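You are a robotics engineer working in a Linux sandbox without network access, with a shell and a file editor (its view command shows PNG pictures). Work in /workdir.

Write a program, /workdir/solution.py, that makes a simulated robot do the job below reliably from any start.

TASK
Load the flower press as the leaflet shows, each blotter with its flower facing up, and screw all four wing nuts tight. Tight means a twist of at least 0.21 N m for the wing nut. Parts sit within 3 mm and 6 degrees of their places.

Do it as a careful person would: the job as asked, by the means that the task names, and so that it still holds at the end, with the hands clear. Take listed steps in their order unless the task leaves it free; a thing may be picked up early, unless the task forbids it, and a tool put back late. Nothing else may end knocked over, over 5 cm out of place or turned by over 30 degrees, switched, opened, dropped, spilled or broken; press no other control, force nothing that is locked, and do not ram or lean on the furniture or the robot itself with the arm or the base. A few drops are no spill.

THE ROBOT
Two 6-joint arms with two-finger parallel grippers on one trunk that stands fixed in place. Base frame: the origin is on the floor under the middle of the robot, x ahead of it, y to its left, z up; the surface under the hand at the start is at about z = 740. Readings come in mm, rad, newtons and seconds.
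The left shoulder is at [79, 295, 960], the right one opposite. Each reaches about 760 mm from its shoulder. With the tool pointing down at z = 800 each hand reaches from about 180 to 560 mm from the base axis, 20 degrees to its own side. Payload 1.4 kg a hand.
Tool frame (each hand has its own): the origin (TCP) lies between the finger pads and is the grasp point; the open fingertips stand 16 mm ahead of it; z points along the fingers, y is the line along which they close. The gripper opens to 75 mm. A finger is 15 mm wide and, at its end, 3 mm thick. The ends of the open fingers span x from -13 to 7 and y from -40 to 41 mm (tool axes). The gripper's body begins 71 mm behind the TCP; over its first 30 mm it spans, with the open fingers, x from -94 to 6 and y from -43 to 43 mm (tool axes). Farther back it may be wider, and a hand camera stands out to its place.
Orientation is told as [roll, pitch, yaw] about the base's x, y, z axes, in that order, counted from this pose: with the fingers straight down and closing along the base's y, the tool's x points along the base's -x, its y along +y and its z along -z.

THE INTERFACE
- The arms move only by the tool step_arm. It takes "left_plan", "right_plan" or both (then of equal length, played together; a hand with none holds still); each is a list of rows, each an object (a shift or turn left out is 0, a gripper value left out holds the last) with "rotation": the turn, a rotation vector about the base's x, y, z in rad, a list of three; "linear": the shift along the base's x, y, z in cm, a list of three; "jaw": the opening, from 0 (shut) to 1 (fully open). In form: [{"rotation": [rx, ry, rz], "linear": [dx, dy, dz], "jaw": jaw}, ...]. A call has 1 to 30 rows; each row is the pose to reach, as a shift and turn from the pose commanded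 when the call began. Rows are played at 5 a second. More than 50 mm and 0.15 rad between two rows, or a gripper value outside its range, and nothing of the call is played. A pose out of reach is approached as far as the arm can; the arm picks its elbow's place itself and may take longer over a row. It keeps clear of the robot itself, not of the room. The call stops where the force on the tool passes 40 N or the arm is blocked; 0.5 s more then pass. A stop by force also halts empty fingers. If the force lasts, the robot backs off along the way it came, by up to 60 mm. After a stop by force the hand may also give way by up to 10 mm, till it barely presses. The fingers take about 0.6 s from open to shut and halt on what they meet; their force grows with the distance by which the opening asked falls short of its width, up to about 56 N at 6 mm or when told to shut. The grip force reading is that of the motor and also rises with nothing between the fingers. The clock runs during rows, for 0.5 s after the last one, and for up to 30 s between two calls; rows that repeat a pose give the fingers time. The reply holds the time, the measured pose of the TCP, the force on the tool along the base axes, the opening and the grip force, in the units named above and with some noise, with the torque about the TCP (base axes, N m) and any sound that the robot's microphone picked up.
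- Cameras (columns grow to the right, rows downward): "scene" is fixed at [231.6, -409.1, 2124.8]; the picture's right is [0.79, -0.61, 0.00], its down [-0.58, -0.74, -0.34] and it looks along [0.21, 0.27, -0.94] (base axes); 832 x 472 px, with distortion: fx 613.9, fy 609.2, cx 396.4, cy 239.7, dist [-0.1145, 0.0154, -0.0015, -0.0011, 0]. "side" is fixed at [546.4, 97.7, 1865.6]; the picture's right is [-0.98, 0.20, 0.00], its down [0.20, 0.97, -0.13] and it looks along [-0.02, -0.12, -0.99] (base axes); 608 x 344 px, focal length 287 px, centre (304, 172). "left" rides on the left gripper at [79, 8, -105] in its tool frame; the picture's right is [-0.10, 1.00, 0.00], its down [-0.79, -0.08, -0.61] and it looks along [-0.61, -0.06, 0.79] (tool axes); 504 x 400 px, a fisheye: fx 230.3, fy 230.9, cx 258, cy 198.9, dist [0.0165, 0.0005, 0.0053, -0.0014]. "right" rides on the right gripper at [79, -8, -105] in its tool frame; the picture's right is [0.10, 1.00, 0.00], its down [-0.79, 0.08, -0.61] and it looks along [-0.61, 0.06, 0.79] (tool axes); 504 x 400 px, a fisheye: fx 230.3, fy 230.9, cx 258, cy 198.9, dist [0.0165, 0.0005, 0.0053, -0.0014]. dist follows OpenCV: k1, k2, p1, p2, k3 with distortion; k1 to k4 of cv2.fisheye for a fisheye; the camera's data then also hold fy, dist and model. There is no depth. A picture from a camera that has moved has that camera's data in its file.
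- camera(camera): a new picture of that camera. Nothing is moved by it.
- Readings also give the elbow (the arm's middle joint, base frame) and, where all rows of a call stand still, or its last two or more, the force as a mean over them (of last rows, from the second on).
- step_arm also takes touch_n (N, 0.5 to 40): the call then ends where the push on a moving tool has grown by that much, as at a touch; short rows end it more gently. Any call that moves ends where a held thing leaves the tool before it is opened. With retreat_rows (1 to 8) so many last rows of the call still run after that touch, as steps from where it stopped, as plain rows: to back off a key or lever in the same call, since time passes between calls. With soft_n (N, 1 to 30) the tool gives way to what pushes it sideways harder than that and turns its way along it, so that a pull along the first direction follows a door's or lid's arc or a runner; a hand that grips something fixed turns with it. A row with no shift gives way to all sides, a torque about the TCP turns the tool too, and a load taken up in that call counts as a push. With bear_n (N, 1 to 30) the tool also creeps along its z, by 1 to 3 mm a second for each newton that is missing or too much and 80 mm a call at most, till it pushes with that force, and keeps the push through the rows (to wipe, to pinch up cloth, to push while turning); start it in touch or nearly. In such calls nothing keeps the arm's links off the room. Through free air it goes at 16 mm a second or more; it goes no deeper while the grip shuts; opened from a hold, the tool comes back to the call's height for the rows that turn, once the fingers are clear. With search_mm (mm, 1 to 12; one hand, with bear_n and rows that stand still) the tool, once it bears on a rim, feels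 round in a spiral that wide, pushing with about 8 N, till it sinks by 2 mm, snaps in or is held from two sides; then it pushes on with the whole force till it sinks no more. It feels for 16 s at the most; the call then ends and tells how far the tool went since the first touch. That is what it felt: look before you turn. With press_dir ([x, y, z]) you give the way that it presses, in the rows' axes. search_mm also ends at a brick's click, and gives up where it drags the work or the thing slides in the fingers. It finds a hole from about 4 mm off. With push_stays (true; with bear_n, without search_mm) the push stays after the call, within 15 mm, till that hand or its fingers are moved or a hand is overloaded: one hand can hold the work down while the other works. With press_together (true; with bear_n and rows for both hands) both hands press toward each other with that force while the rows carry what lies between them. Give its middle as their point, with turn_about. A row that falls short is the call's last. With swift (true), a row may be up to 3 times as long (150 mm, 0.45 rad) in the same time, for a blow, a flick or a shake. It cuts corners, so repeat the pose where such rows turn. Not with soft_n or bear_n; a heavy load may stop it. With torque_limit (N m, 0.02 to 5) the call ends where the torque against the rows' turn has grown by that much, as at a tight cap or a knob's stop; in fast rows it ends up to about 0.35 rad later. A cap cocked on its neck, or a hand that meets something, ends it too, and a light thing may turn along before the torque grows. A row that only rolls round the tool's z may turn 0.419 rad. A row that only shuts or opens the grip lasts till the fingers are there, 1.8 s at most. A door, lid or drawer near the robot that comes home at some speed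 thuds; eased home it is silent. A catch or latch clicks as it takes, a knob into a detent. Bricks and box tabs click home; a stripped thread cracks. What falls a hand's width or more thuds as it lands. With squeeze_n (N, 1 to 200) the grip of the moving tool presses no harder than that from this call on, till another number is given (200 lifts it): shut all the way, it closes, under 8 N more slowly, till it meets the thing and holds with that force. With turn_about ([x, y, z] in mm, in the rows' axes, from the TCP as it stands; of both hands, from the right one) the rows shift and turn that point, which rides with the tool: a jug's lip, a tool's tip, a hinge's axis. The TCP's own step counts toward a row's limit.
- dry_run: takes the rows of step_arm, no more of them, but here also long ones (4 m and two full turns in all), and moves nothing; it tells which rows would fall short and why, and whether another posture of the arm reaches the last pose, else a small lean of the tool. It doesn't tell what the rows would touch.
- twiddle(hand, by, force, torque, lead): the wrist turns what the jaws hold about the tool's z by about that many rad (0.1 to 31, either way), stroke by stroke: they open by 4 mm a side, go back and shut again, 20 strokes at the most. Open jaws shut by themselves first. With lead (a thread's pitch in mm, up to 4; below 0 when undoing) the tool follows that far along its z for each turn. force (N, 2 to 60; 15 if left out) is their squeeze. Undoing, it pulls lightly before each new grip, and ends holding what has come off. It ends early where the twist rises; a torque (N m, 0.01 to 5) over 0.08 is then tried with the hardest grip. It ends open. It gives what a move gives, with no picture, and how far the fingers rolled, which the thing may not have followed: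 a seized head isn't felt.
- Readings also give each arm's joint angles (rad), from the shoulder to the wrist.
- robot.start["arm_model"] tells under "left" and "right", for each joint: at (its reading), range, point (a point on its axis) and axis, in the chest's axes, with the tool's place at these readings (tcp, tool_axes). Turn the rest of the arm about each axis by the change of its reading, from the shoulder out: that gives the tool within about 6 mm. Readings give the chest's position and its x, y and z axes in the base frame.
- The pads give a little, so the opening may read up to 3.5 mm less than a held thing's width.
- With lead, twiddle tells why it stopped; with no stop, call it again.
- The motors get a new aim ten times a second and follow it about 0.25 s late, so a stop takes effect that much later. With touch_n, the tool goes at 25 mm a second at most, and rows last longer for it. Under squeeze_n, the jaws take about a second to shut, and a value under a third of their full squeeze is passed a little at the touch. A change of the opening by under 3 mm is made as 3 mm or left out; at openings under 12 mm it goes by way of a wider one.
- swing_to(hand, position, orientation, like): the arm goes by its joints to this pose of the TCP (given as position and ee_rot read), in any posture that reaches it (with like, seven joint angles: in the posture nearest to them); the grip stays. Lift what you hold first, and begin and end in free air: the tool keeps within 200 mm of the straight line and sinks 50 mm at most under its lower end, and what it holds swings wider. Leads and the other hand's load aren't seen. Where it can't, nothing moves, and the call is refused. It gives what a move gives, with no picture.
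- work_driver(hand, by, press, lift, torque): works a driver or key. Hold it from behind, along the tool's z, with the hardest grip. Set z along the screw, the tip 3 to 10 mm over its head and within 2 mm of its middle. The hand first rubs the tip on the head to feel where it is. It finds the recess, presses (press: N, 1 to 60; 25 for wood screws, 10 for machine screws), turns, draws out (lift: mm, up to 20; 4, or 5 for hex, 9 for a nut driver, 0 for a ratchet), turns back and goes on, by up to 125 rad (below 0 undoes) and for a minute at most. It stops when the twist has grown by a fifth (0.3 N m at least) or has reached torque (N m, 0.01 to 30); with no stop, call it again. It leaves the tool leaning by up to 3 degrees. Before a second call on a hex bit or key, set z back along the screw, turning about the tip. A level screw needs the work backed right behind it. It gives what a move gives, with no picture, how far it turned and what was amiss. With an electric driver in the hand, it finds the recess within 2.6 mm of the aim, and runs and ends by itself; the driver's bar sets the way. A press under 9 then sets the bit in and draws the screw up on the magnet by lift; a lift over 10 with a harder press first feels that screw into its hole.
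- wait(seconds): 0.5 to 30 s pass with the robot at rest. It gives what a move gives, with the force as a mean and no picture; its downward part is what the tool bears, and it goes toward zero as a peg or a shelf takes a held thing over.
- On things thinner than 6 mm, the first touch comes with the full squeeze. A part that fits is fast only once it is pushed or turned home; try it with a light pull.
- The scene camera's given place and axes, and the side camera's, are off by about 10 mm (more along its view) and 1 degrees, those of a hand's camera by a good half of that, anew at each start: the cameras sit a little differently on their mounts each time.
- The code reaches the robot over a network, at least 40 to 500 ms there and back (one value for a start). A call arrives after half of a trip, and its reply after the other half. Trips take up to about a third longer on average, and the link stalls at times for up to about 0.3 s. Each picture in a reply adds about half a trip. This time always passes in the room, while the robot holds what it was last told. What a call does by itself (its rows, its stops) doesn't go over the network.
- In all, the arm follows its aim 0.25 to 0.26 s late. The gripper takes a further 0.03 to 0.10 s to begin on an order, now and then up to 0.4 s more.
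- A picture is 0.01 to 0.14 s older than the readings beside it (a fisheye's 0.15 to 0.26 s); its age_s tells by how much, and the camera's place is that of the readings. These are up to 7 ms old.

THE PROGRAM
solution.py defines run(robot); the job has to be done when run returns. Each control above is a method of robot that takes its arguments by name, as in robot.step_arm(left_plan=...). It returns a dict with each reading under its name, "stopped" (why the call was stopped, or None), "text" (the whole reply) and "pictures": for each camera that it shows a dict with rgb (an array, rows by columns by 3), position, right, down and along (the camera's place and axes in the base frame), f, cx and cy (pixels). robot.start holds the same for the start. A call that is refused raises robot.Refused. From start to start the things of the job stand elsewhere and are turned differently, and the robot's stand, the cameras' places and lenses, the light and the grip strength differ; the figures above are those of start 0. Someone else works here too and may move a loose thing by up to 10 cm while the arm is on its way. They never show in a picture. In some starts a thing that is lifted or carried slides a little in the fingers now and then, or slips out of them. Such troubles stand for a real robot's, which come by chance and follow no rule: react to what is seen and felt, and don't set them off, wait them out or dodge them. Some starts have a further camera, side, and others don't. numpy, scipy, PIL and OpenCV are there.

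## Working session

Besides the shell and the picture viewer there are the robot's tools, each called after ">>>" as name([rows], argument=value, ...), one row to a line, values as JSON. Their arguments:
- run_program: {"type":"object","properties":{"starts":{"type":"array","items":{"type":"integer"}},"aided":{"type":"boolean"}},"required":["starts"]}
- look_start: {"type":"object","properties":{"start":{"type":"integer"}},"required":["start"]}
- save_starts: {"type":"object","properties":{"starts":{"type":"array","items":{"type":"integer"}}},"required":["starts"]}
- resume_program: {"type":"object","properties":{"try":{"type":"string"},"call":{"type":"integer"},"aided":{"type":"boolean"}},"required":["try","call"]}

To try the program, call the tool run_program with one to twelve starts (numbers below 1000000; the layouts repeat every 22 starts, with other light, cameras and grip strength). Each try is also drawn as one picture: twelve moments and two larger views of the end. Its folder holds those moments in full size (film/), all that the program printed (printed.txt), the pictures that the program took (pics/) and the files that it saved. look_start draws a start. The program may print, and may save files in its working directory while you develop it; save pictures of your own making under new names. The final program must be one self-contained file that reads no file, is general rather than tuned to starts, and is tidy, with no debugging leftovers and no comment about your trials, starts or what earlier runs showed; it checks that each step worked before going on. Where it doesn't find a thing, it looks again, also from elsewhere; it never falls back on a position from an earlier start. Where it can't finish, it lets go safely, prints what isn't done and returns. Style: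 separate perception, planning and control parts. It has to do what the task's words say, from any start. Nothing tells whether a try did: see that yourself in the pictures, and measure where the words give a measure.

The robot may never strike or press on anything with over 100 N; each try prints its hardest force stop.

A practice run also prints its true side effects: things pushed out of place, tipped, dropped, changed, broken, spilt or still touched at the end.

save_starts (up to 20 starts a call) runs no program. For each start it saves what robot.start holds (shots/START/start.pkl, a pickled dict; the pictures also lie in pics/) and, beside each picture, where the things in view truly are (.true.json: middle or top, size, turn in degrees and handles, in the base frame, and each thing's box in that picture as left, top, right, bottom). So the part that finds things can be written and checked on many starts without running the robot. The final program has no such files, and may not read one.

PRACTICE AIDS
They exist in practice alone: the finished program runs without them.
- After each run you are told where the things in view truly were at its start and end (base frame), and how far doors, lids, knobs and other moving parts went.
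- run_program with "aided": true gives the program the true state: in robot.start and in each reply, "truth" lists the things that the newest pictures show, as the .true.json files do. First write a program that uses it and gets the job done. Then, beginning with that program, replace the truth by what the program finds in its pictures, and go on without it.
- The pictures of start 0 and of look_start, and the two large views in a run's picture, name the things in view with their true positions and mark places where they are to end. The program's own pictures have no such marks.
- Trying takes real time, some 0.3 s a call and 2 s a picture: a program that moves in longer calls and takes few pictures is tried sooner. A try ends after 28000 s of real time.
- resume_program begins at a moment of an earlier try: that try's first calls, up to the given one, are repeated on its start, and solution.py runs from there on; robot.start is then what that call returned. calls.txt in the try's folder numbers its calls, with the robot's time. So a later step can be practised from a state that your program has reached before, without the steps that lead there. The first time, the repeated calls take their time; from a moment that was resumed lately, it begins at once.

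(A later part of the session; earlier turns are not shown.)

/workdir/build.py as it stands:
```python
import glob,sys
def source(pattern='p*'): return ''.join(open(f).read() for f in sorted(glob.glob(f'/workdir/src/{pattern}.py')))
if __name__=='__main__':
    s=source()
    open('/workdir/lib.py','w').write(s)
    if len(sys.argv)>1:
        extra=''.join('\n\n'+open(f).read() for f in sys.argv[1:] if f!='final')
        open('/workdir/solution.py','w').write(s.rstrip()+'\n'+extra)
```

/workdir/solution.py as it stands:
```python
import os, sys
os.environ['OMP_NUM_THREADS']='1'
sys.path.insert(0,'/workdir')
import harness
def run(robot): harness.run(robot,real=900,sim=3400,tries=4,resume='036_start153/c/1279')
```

```bash
cd /workdir; ls; cat /tmp/e.py; cat ed.py; wc -l src/*.py
```

```text
D.pkl
X0.pkl
__pycache__
a1.py
a10.py
a2.py
a3.py
a4.py
a5.py
a6.py
a7.py
a8.py
a9.py
all5.sh
b1.py
b2.py
b3.py
b4.py
b5.py
b6.py
b7.py
build.py
c1.py
c2.py
c3.py
c4.py
c5.py
c6.py
c7.py
cols.pkl
common.py
d1.py
d2.py
d3.py
d4.py
d5.py
d6.py
d7.py
d8.py
dev.py
devtruth.py
e1.py
e2.py
e3.py
e4.py
e5.py
ed.py
f1.py
fp.pkl
fpts.pkl
g1.py
g2.py
g3.py
g4.py
g5.py
g6.py
g7.py
h1.py
h2.py
h3.py
h4.py
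harness.py
holes0.pkl
holes6.pkl
holes8.pkl
k1.py
k2.py
k3.py
k4.py
k5.py
k6.py
kin.py
lib.py
m1.py
m2.py
m3.py
m4.py
mounts.pkl
n1.py
n2.py
n3.py
n4.py
n5.py
n6.py
n7.py
o1.pkl
o1.txt
o2.pkl
o2.txt
off.py
old
pics
poses.pkl
q1.py
q2.py
q3.py
q4.py
q5.py
rig.py
runs
scr.py
sh.py
shots
solution.py
src
ss.py
start0
stub.sh
sv.py
t1.py
t2.py
tq.py
tr.py
u1.py
u2.py
u3.py
u4.py
u5.py
u6.py
v
w1.py
w2.py
wp.py
x1.py
x2.py
x3.py
zoom.py
import ed
S=ed.sub
S('p0','''"""A tool whose fingers point down and by the pitch forward, and close along a line that is level but for the tilt."""''','''"""A tool that points down and by the pitch forward, and closes along a line that is level but for the tilt."""''')
S('p0','''    cv2.fillConvexPoly(image, cv2.convexHull(np.round(np.clip(points, -4000, 4000) * 16).astype(np.int32)), value, shift=4)''','''    sixteenths = np.round(np.clip(points, -4000, 4000) * 16).astype(np.int32)
    cv2.fillConvexPoly(image, cv2.convexHull(sixteenths), value, shift=4)''')
S('p1','''# The table stands between two walls. Hands and joints go so far beyond a tray's middle, or the robot's while that isn't known.''','''# The table stands between two walls. The arms go so far beyond a tray's middle, or the robot's until that is known.''')
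S('p1','''        parts = [apply(pose, part) for pose, body in [*((body.pose, body) for body in bodies), *elsewhere] for part in body.parts]''','''        things = [(body.pose, body) for body in bodies] + list(elsewhere)
        parts = [apply(pose, part) for pose, body in things for part in body.parts]''')
S('p1','''            self._widened[within] = cv2.dilate(self.heights, cv2.getStructuringElement(cv2.MORPH_ELLIPSE, (2 * within + 1,) * 2))''','''            disc = cv2.getStructuringElement(cv2.MORPH_ELLIPSE, (2 * within + 1,) * 2)
            self._widened[within] = cv2.dilate(self.heights, disc)''')
S('p1','''PLATES = ("felt", "board", "yellow", "pink", "purple", "blue")''','''BLOTTERS = ("yellow", "pink", "purple", "blue")
PLATES = ("felt", "board") + BLOTTERS''')
S('p2','''        return np.exp(-0.5 * ((hue / 0.11) ** 2 + (brightness / np.where(brightness < 0, shade, 0.4)) ** 2) / tolerance ** 2)''','''        distance = np.hypot(hue / 0.11, brightness / np.where(brightness < 0, shade, 0.4))
        return np.exp(-0.5 * (distance / tolerance) ** 2)''')
S('p2','''            near = free & (np.all((origin > hull[0, 0]) & (origin < hull[0, 1])) | (first_hits(origin, local, hull) < reach))''','''            inside = np.all((origin > hull[0, 0]) & (origin < hull[0, 1]))
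            near = free & (inside | (first_hits(origin, local, hull) < reach))''')
S('p2','''"""How large steps in colour are. Round brass, which may be as dark as what lies behind it, the hue counts most."""''','''"""How large steps in colour are. Brass may be as dark as what lies behind it, so its hue counts most."""''')
S('p2','''            guesses = np.linalg.solve(weighted @ motion + np.eye(motion.shape[1]), weighted @ targets[..., None])[..., 0]''','''            information = weighted @ motion + np.eye(motion.shape[1])
            guesses = np.linalg.solve(information, weighted @ targets[..., None])[..., 0]''')
S('p2','''        inner = side * opening / 2
        for x, y, sense in ((back, inner + 0 * levels, -side), (FINGER_FRONT + 0 * levels, inner + side * thickness, side)):''','''        inner, front = np.full(len(levels), side * opening / 2), np.full(len(levels), FINGER_FRONT)
        for x, y, sense in ((back, inner, -side), (front, inner + side * thickness, side)):''')
S('p3_','''    EXPECTED = np.array([[0] * 6, [0, 0.6e-3, 1e-3, 5e-3, 2e-3, 0], [-1.7e-3, -0.3e-3, 0.2e-3, 0.2e-3, -0.3e-3, -0.5e-3],
                         [0, 0, 0, 0, -0.012, 0], [0] * 6, [0] * 6], float)
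    DEVIATION = np.array([[0.012, 0.02, 0.015, 0.05, 0.035, 0.05], [1e-5, 1e-3, 1e-3, 3e-3, 3e-3, 1e-5],
                          [0.6e-3, 0.3e-3, 0.3e-3, 0.3e-3, 0.5e-3, 0.4e-3], [9, 9, 9, 0.005, 0.012, 0.005],
                          [1.5, 1.5, 2.0, 0.006, 0.006, 0.006], [1.8, 1.8, 1.2, 0.004, 0.004, 0.003]])''','''    EXPECTED = np.array([[0, 0, 0, 0, 0, 0],
                         [0, 0.6e-3, 1e-3, 5e-3, 2e-3, 0],
                         [-1.7e-3, -0.3e-3, 0.2e-3, 0.2e-3, -0.3e-3, -0.5e-3],
                         [0, 0, 0, 0, -0.012, 0],
                         [0, 0, 0, 0, 0, 0],
                         [0, 0, 0, 0, 0, 0]])
    DEVIATION = np.array([[0.012, 0.02, 0.015, 0.05, 0.035, 0.05],
                          [1e-5, 1e-3, 1e-3, 3e-3, 3e-3, 1e-5],
                          [0.6e-3, 0.3e-3, 0.3e-3, 0.3e-3, 0.5e-3, 0.4e-3],
                          [9, 9, 9, 0.005, 0.012, 0.005],
                          [1.5, 1.5, 2.0, 0.006, 0.006, 0.006],
                          [1.8, 1.8, 1.2, 0.004, 0.004, 0.003]])''')
S('p3_','''        body.freedom = np.maximum(deviations, spread(4, 4, 0.12, 0.08) if isinstance(carrier, Arm) else spread(4, 0, 0, 0.05))''','''        least_freedom = spread(4, 4, 0.12, 0.08) if isinstance(carrier, Arm) else spread(4, 0, 0, 0.05)
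        body.freedom = np.maximum(deviations, least_freedom)''')
S('p3_','''        gain = self.covariance @ rows.T @ np.linalg.inv(rows @ self.covariance @ rows.T + np.diag(np.square(deviations)))''','''        noise = np.diag(np.square(deviations))
        gain = self.covariance @ rows.T @ np.linalg.inv(rows @ self.covariance @ rows.T + noise)''')
S('p3b','''            if body.carrier in (None, arm) and body.seen > self.LEAST_SEEN and np.linalg.norm(body.position - view.eye) < 300:''','''            in_sight = body.seen > self.LEAST_SEEN and np.linalg.norm(body.position - view.eye) < 300
            if in_sight and body.carrier in (None, arm):''')
S('p3b','''        return self.scene.absorb(view, arm, self.scene.riding_on(body), least_support) >= least_support and self.borne_out(body)''','''        support = self.scene.absorb(view, arm, self.scene.riding_on(body), least_support)
        return support >= least_support and self.borne_out(body)''')
S('p3b','''            options += [(swung(body.pose, pinch, arm.pose[:3, 1] * angle), body.freedom / 2) for angle in (-0.8, -0.4, 0.4, 0.8)]''','''            options += [(swung(body.pose, pinch, arm.pose[:3, 1] * angle), body.freedom / 2)
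                        for angle in (-0.8, -0.4, 0.4, 0.8)]''')
S('p3b','''        for level in (TRAY_REST, 30.0''','''        if (image > 0).sum() < 400:
            return []
        for level in (TRAY_REST, 30.0''')
S('p3b','''0.06), 0.85) if (image > 0).sum() > 400 else ():''','''0.06), 0.85):''')
S('p3b','''            if abs(x) < 12 and np.abs(y - PLATE_SEATS_Y).min() < 9 and abs(wrap(yaw_of(pose) - yaw_of(tray.pose), np.pi)) < 0.15:''','''            askew = abs(wrap(yaw_of(pose) - yaw_of(tray.pose), np.pi))
            if abs(x) < 12 and np.abs(y - PLATE_SEATS_Y).min() < 9 and askew < 0.15:''')
S('p3b','''        under = grid(np.arange(4, PLATE_LENGTH - 3, 2), np.arange(4, PLATE_WIDTH - 3, 2), 0) - [PLATE_LENGTH / 2, PLATE_WIDTH / 2, 0]''','''        under = grid(*(np.arange(4, size - 3, 2) - size / 2 for size in (PLATE_LENGTH, PLATE_WIDTH)), 0)''')
S('p3b','''        plates = sorted((body for body in self.scene.riding_on(base) if body.kind in PLATES), key=lambda body: body.local[2, 3])
        tops = {body.local[1, 3] > 0: body for body in plates}.values()''','''        plates = [body for body in self.scene.riding_on(base) if body.kind in PLATES]
        tops = {body.local[1, 3] > 0: body for body in sorted(plates, key=lambda body: body.local[2, 3])}.values()''')
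S('p3b','''            marks.append((steel * free, np.vstack([studs, studs + [0, 12, 0], studs - [0, 12, 0]]), np.repeat([2, -1, -1], 4) / 32))
        placements = self._placements(view, marks, yaw_of(base.pose) + np.arange(-0.6, 0.61, 0.03), 0.75 - 0.02 * len(plates))''','''            on_and_beside = np.vstack([studs, studs + [0, 12, 0], studs - [0, 12, 0]])
            marks.append((steel * free, on_and_beside, np.repeat([2, -1, -1], 4) / 32))
        yaws = yaw_of(base.pose) + np.arange(-0.6, 0.61, 0.03)
        placements = self._placements(view, marks, yaws, 0.75 - 0.02 * len(plates))''')
S('p3b','''        found = sorted((result for result in found if result[1] == kind and result[0] > 0.3), key=lambda result: -result[0])
        return [result[2:] for index, result in enumerate(found)
                if all(np.linalg.norm(result[2][:3, 3] - better[2][:3, 3]) > 12 for better in found[:index])]''','''        found = sorted((one for one in found if one.kind == kind and one.share > 0.3), key=lambda one: -one.share)
        return [(one.pose, one.deviations) for index, one in enumerate(found)
                if all(np.linalg.norm(one.pose[:3, 3] - better.pose[:3, 3]) > 12 for better in found[:index])]''')
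S('p3b','''class Finder:''','''BrassGuess = collections.namedtuple("BrassGuess", "share kind pose deviations")


class Finder:''')
S('p0','''import contextlib''','''import collections
import contextlib''')
S('p3b','''"""An image that is 1 on brass, below 0 on other things, and 0 on the hand, known brass and the yellow flower."""''','''"""An image that is 1 on brass, 0 on the hand, known brass and the yellow flower, and below 0 elsewhere."""''')
S('p3b','''        return ((1.6 * view.likeness(view.rgb, "brass") - 0.6) * self._unexplained(view, arm, BRASS + ("yellow",))).astype(np.float32)''','''        free = self._unexplained(view, arm, BRASS + ("yellow",))
        return ((1.6 * view.likeness(view.rgb, "brass") - 0.6) * free).astype(np.float32)''')
S('p3b','''"""What brass thing lies near the spot and how, from views with their evidence: score, kind, pose, deviations."""''','''"""The best guess at what brass thing lies near the spot and how, from views with their evidence."""''')
S('p3b','''                matches = cv2.matchTemplate(cv2.copyMakeBorder(patch, *[slack] * 4, cv2.BORDER_CONSTANT), stencil, cv2.TM_CCORR)''','''                matches = cv2.matchTemplate(np.pad(patch, slack), stencil, cv2.TM_CCORR)''')
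S('p3b','''            results.append((explained * likelihood, share, kind, pose, deviations))
        return max(results, key=lambda result: result[0])[1:]''','''            results.append((explained * likelihood, BrassGuess(share, kind, pose, deviations)))
        return max(results, key=lambda result: result[0])[1]''')
S('p3b','''self.identify(sightings, spot)[2][:3, 3]''','''self.identify(sightings, spot).pose[:3, 3]''')
S('p3b','''        pegs = [apply(tray.pose, [x, SMALL_PARTS_Y, TRAY_REST]) for tray in self.scene.known("tray") for x in PEGS_X[body.kind]]
        places = (pegs if lean_of(body.pose) < 0.05 else []) + [self.inspected.get(body, np.zeros(3))]''','''        places = (self._pegs(body.kind) if lean_of(body.pose) < 0.05 else []) + [self.inspected.get(body, np.zeros(3))]''')
S('p3b','''    def _brass_rests(self, spot, ground, propped_too):
        """The ways in which a washer or a nut can rest near the spot: kind, pose and likelihood, which is over 1 on a peg."""''','''    @staticmethod
    def shows_flower(view, blotter):
        """Whether the blotter's upper face is patterned rather than of one hue."""
        face = apply(blotter.pose, grid(np.arange(-46, 47, 2.0), np.arange(-16, 17, 2.0), 2.5).reshape(-1, 3))
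        pixels = view.project(face[view.unhidden(face)])
        if len(pixels) < 50:
            return False
        logs = np.log(np.maximum(view.sample(pixels[None], cv2.GaussianBlur(view.rgb, (0, 0), 1.0))[0], 0) + 12)
        hues = logs - logs.mean(1, keepdims=True)
        return np.percentile(np.linalg.norm(hues - np.median(hues, 0), axis=1), 93) > 0.1

    def _pegs(self, kind):
        """Where washers or nuts lie when they are on their pegs in the trays."""
        return [apply(tray.pose, [x, SMALL_PARTS_Y, TRAY_REST + (kind == "washer")])
                for tray in self.scene.known("tray") for x in PEGS_X[kind]]

    def _brass_rests(self, spot, ground, propped_too):
        """The ways in which brass things can rest near the spot: kind, pose and likelihood, over 1 on a peg."""''')
S('p3b','''            tilts += [("nut", lean, roll, 0.93) for lean in (0.5, 1.0, 1.3, 1.57, 1.85, 2.13, 2.6) for roll in (-0.7, -0.35, 0, 0.35, 0.7)]''','''            tilts += [("nut", lean, roll, 0.93)
                      for lean in (0.5, 1.0, 1.3, 1.57, 1.85, 2.13, 2.6) for roll in (-0.7, -0.35, 0, 0.35, 0.7)]''')
S('p3b','''            yield kind, make_pose([*spot[:2], ground - (np.vstack(BRASS_PARTS[kind]) @ rotation[2]).min()], rotation), likelihood
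        for tray, kind in itertools.product(self.scene.known("tray"), BRASS):
            for peg in apply(tray.pose, [[x, SMALL_PARTS_Y, TRAY_REST + (kind == "washer")] for x in PEGS_X[kind]]):''','''            height = ground - (np.vstack(BRASS_PARTS[kind]) @ rotation[2]).min()
            yield kind, make_pose([*spot[:2], height], rotation), likelihood
        for kind in BRASS:
            for peg in self._pegs(kind):''')
S('p4','''        steps += [(kind, level_pose(0, stack * STUD_Y, top + underside(kind), 0)) for kind, stack in zip(layer, (1, -1))]''','''        steps += [(kind, level_pose(0, y, top + underside(kind), 0)) for kind, y in zip(layer, (STUD_Y, -STUD_Y))]''')
S('p4','''A nut that can't be brought that far is best laid on its wing tips, as it can't roll there.''','''A nut that doesn't is best laid on its wing tips, as it can't roll there.''')
S('p4','''"""The most upright pose in reach that aims the tool at the point, turned aside by the swing; None if there is none."""''','''"""The most upright pose in reach that aims the tool at the point, turned aside by the swing, or None."""''')
S('p4','''"""Level shifts that take the points past everything to where there is more room, each with its merit, the best first."""''','''"""Free level shifts that take the points to where there is more room, each after its merit, the best first."""''')
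S('p4','''"""An arm, poses along which its fingertips sweep a hemmed-in part free, and the part's shift; None if there are none."""''','''"""An arm, poses along which its fingertips sweep a hemmed-in part free, and the part's shift, or None."""''')
S('p4','''    pitches = PITCHES[PITCHES > -0.01][1::2]
    for (merit, shift), arm, yaw, pitch in itertools.product(shifts, scene.arms.values(), np.linspace(-1, 1, 5), pitches):''','''    yaws, pitches = np.linspace(-1, 1, 5), FORWARD_PITCHES[1::2]
    for (merit, shift), arm, yaw, pitch in itertools.product(shifts, scene.arms.values(), yaws, pitches):''')
S('p4','''    for pitch in PITCHES[PITCHES > -0.01]:''','''    for pitch in FORWARD_PITCHES:''')
S('p4','''itertools.product(PITCHES[PITCHES > -0.01], arms)''','''itertools.product(FORWARD_PITCHES, arms)''')
S('p4','''PITCHES = np.arange(-0.54, 0.67, 0.06)
''','''PITCHES = np.arange(-0.54, 0.67, 0.06)
FORWARD_PITCHES = PITCHES[PITCHES > -0.01]
''')
S('p4','''        lifts = [-headroom(others if index else everything, pose, PUSH_OPENING, PUSH_OPENING) for index, pose in enumerate(poses)]''','''        lifts = [-headroom(others if index else everything, pose, PUSH_OPENING, PUSH_OPENING)
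                 for index, pose in enumerate(poses)]''')
S('p4','''            pushes.append((merit + 2 * min(bite, 0.7) - pitch - 0.2 * abs(yaw) - 1.5 * likes(poses[0], tried), arm, poses, shift))''','''            ease = 2 * min(bite, 0.7) - pitch - 0.2 * abs(yaw) - 1.5 * likes(poses[0], tried)
            pushes.append((merit + ease, arm, poses, shift))''')
S('p4','''"""A grasp with which one hand brings the body to the seat, and the seat turned to suit it; None if there is none."""''','''"""A grasp with which one hand brings the body to the seat, and the seat turned to suit it, or None."""''')
S('p4','''    relief = Relief([other for other in scene.inventory if other is not body], [(pose, scene.base) for pose in reserved])''','''    others = [other for other in scene.inventory if other is not body]
    relief = Relief(others, [(pose, scene.base) for pose in reserved])''')
S('p4','''    pitches = RIGHTING_PITCHES if body.kind == "nut" else PITCHES
''','''    yaws, pitches = np.arange(-9, 10) * np.pi / 12, RIGHTING_PITCHES if body.kind == "nut" else PITCHES
''')
S('p4','''itertools.product(np.arange(-9, 10) * np.pi / 12, pitches, tilts)]''','''itertools.product(yaws, pitches, tilts)]''')
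S('p4','''"""The base's poses in reverse but for the first, each shifted clear of the other things, as far as that can be done."""''','''"""The base's poses in reverse but for the first, as far as each can be shifted clear of the other things."""''')
S('p5','''"""Goes straight from command to command, at so many mm and rad a row, and holds still for the arm to come to rest."""''','''"""Goes straight from command to command, at so many mm and rad a row, and lets the arm come to rest."""''')
S('p5','''-spread(8, 7, 0.04, 0.04), spread(8, 16, 0.04, 0.04))''','''*self.LAG_LIMITS)''')
S('p5','''    ROWS_PER_CALL = 30
''','''    ROWS_PER_CALL = 30
    LAG_LIMITS = -spread(8, 7, 0.04, 0.04), spread(8, 16, 0.04, 0.04)
''')
S('p6','''        for arm in [arm] if arm else sorted(self.scene.arms.values(), key=lambda other: abs(other.points[0, 1] - point[1])):''','''        for arm in [arm] if arm else self.scene.arms_near(point):''')
S('p3_','''    def known(self, *kinds):''','''    def arms_near(self, point):
        """The arms, first the one on the point's side."""
        return sorted(self.arms.values(), key=lambda arm: abs(arm.points[0, 1] - point[1]))

    def known(self, *kinds):''')
S('p4','''    arms = sorted(scene.arms.values(), key=lambda arm: abs(arm.points[0, 1] - scene.base.position[1]))
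''','')
S('p4','''itertools.product(FORWARD_PITCHES, arms)''','''itertools.product(FORWARD_PITCHES, scene.arms_near(scene.base.position))''')
S('p6','''        arms = sorted(scene.arms.values(), key=lambda arm: -abs(arm.points[0, 1] - lane[1]))
''','''        arms = scene.arms_near(lane)[::-1]
''')
S('p6','''                hand = self.look_at((scene.base.position if scene.base.found else lane) - [back, 0, 0], distance, ["base"], arm=arm)''','''                point = (scene.base.position if scene.base.found else lane) - [back, 0, 0]
                hand = self.look_at(point, distance, ["base"], arm=arm)''')
S('p6','''        if len(self.scene.loose(kind)) >= count:
            return
        hints = [body.position * [1, 1, 0] + UP * TABLE_Z for body in self.scene.missing(kind) if body in self.finder.found_by]
        hints += [apply(tray.pose, [x, SMALL_PARTS_Y, 0]) for tray in self.scene.known("tray") for x in (70, -40) if kind in BRASS]
''','''        scene = self.scene
        if len(scene.loose(kind)) >= count:
            return
        hints = [np.r_[body.position[:2], TABLE_Z] for body in scene.missing(kind) if body in self.finder.found_by]
        if kind in BRASS:
            hints += [apply(tray.pose, [x, SMALL_PARTS_Y, 0]) for tray in scene.known("tray") for x in (70, -40)]
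''')
S('p6','''            if len(self.scene.loose(kind)) >= count:''','''            if len(scene.loose(kind)) >= count:''')
S('p6','''            change = twist_between(earlier, grasp.follow())
            if np.linalg.norm(change[:3]) > distance or np.linalg.norm(change[3:]) > angle or hand.arm.room(grasp.pose) < 0:''','''            shift, swing = np.linalg.norm(twist_between(earlier, grasp.follow()).reshape(2, 3), axis=1)
            if shift > distance or swing > angle or hand.arm.room(grasp.pose) < 0:''')
S('p6','''            aim = base.pose[:3, :3] @ (0.45 * np.sqrt(max(misses - 1, 0)) * np.array([np.cos(2.4 * misses), np.sin(2.4 * misses), 0]))''','''            aim = 0.45 * np.sqrt(max(misses - 1, 0)) * turn(UP * 2.4 * misses)[:, 0]''')
S('p6','''        scene.reset(body, scene.base.pose @ seat, spread(0.4, 1.0, 0.005, 0.1 if body.kind == "nut" else 0.005), scene.base)''','''        deviations = spread(0.4, 1.0, 0.005, 0.1 if body.kind == "nut" else 0.005)
        scene.reset(body, scene.base.pose @ seat, deviations, scene.base)''')
S('p7','''        self.base_way, self.placed = [], {}
        steps = leaflet_steps()
        nuts = [index for index, (kind, _) in enumerate(steps) if kind == "nut"]
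        self.steps = steps
        self.to_do = [("find the kit", self.scout.survey)]
        for index, (kind, seat) in enumerate(steps):
            self.to_do.append((f"put the {self._name(index)} on", functools.partial(self._load, index)))
            if kind == "nut":''','''        self.steps, self.base_way, self.placed, self.flaws = leaflet_steps(), [], {}, []
        nuts = [index for index, (kind, _) in enumerate(self.steps) if kind == "nut"]
        self.to_do = [("find the kit", self.scout.survey)]
        for index in range(len(self.steps)):
            self.to_do.append((f"put the {self._name(index)} on", functools.partial(self._load, index)))
            if index in nuts:''')
S('p7','''        return f"{end}{'left' if seat[1, 3] > 0 else 'right'} {kind}"''','''        return f"{kind} blotter" if kind in BLOTTERS else f"{end}{'left' if seat[1, 3] > 0 else 'right'} {kind}"''')
S('p7','''            bodies = sorted(scene.loose(kind), key=lambda body: np.linalg.norm(body.position - place) + 150 * lies_over(body))
            if np.linalg.norm((bodies[0].position - place) * [1, 1, 0.4]) < 4 and lean_of(bodies[0].pose) < 0.1:
                place[2] = max(place[2], bodies[0].position[2] * (kind == "nut"))
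                scene.reset(bodies[0], make_pose(place, bodies[0].pose[:3, :3]), spread(0.5, 2, 0.005, 0.01), scene.base)
                self.placed[index] = bodies[0]
                return
            if kind in BRASS and not self.finder.is_settled(bodies[0]):
                self.scout.inspect(bodies[0])
                continue
            plan = next(filter(None, (plan_loading(scene, body, seat, self.handler.tried) for body in bodies[:4 if kind in PLATES else 1])), None)
            if plan is None:
                self._set_aside(bodies[0])
                continue
            grasp, turned_seat = plan
            self.handler.pick(grasp)
            self.handler.thread(self.crew.call(grasp.arm), turned_seat)
            self.placed[index] = grasp.body
            return
''','''            first, *others = sorted(scene.loose(kind),
                                    key=lambda body: np.linalg.norm(body.position - place) + 150 * lies_over(body))
            if np.linalg.norm((first.position - place) * [1, 1, 0.4]) < 4 and lean_of(first.pose) < 0.1:
                place[2] = max(place[2], first.position[2] * (kind == "nut"))
                scene.reset(first, make_pose(place, first.pose[:3, :3]), spread(0.5, 2, 0.005, 0.01), scene.base)
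                self.placed[index] = first
                return
            if kind in BRASS and not self.finder.is_settled(first):
                self.scout.inspect(first)
                continue
            for body in [first] + (others if kind in PLATES else []):
                plan = plan_loading(scene, body, seat, self.handler.tried)
                if plan:
                    return self._put_on(index, *plan)
            self._set_aside(first)
''')
S('p7','''    def _load(self, index):
''','''    def _put_on(self, index, grasp, seat):
        hand = self.crew.call(grasp.arm)
        self.handler.pick(grasp)
        self.handler.thread(hand, seat)
        self.placed[index] = grasp.body
        if grasp.body.kind in BLOTTERS and not self.finder.shows_flower(hand.view, grasp.body):
            self.flaws.append(f"turn the {self._name(index)} so that its flower shows")

    def _load(self, index):
        """Puts a part of the step's kind on, unless one is seen there. One that lies badly is first laid anew."""
''')
S('p7','''        if self.to_do:
            print("Not done: " + "; ".join(title for title, _ in self.to_do) + ".")''','''        left_over = self.flaws + [title for title, _ in self.to_do]
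        if left_over:
            print(f"Not done: {'; '.join(left_over)}.")''')
def sub(f,a,b):
    f=[g for g in __import__('glob').glob('/workdir/src/*.py') if g.split('/')[-1].split('_')[0]==f][0] if len(f)<4 else f
    s=open(f).read(); assert s.count(a)==1,(f,a[:70],s.count(a)); open(f,'w').write(s.replace(a,b))
   133 src/p0_geometry.py
   233 src/p1_model.py
   287 src/p2_vision.py
   322 src/p3_scene.py
   321 src/p3b_finder.py
   420 src/p4_planning.py
   179 src/p5_control.py
   438 src/p6_skills.py
   191 src/p7_job.py
  2524 total
```

```bash
cd /workdir; grep -n "^S('p3_'" /tmp/e.py | head -1; sed "s/S('p3_'/S('p3'/" /tmp/e.py | sed '3,22d' > /tmp/e2.py; head -5 /tmp/e2.py; cp -r src old/src_ctx12a; PYTHONPATH=. python /tmp/e2.py && python build.py && python -c "import harness"; awk 'length>120 {print FILENAME": "FNR": "length}' src/p*.py
```

```text
23:S('p3_','''    EXPECTED = np.array([[0] * 6, [0, 0.6e-3, 1e-3, 5e-3, 2e-3, 0], [-1.7e-3, -0.3e-3, 0.2e-3, 0.2e-3, -0.3e-3, -0.5e-3],
import ed
S=ed.sub
S('p3','''    EXPECTED = np.array([[0] * 6, [0, 0.6e-3, 1e-3, 5e-3, 2e-3, 0], [-1.7e-3, -0.3e-3, 0.2e-3, 0.2e-3, -0.3e-3, -0.5e-3],
                         [0, 0, 0, 0, -0.012, 0], [0] * 6, [0] * 6], float)
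    DEVIATION = np.array([[0.012, 0.02, 0.015, 0.05, 0.035, 0.05], [1e-5, 1e-3, 1e-3, 3e-3, 3e-3, 1e-5],
```

```bash
cd /workdir; cat u6.py; time OMP_NUM_THREADS=1 python u6.py 036_start{137,138,139,140,142,149,143,144,150,151,153,152} 2>&1 | tail -60
```

```text
from off import *
import re
R={}
_p=np.percentile
for r in sys.argv[1:]:
    L=open(rundir(r)+'/trace.txt').read().split('\n')
    for i,l in enumerate(L):
        m=re.search(r'PICK (yellow) (\[.*?\])',l)
        if m:
            n=[int(k.split()[0][1:]) for k in L[i:] if ' look ' in k and 'confirm' in k][0]
            sc,fd,arm,view=before(r,n); fd.observe(view,arm); b=sc.known(m[1])[0]
            np.percentile=lambda *a:(print('%.2f'%_p(*a),end=' '),_p(*a))[1]
            print(fd.shows_flower(view,b),end='; '); np.percentile=_p
0.17 True; 0.22 True; 0.20 True; 0.18 True; 0.19 True; 0.18 True; 0.17 True; 0.13 True; 0.19 True; 0.18 True; 0.18 True; 0.16 True; 
real	0m4.004s
user	0m3.843s
sys	0m0.155s
```

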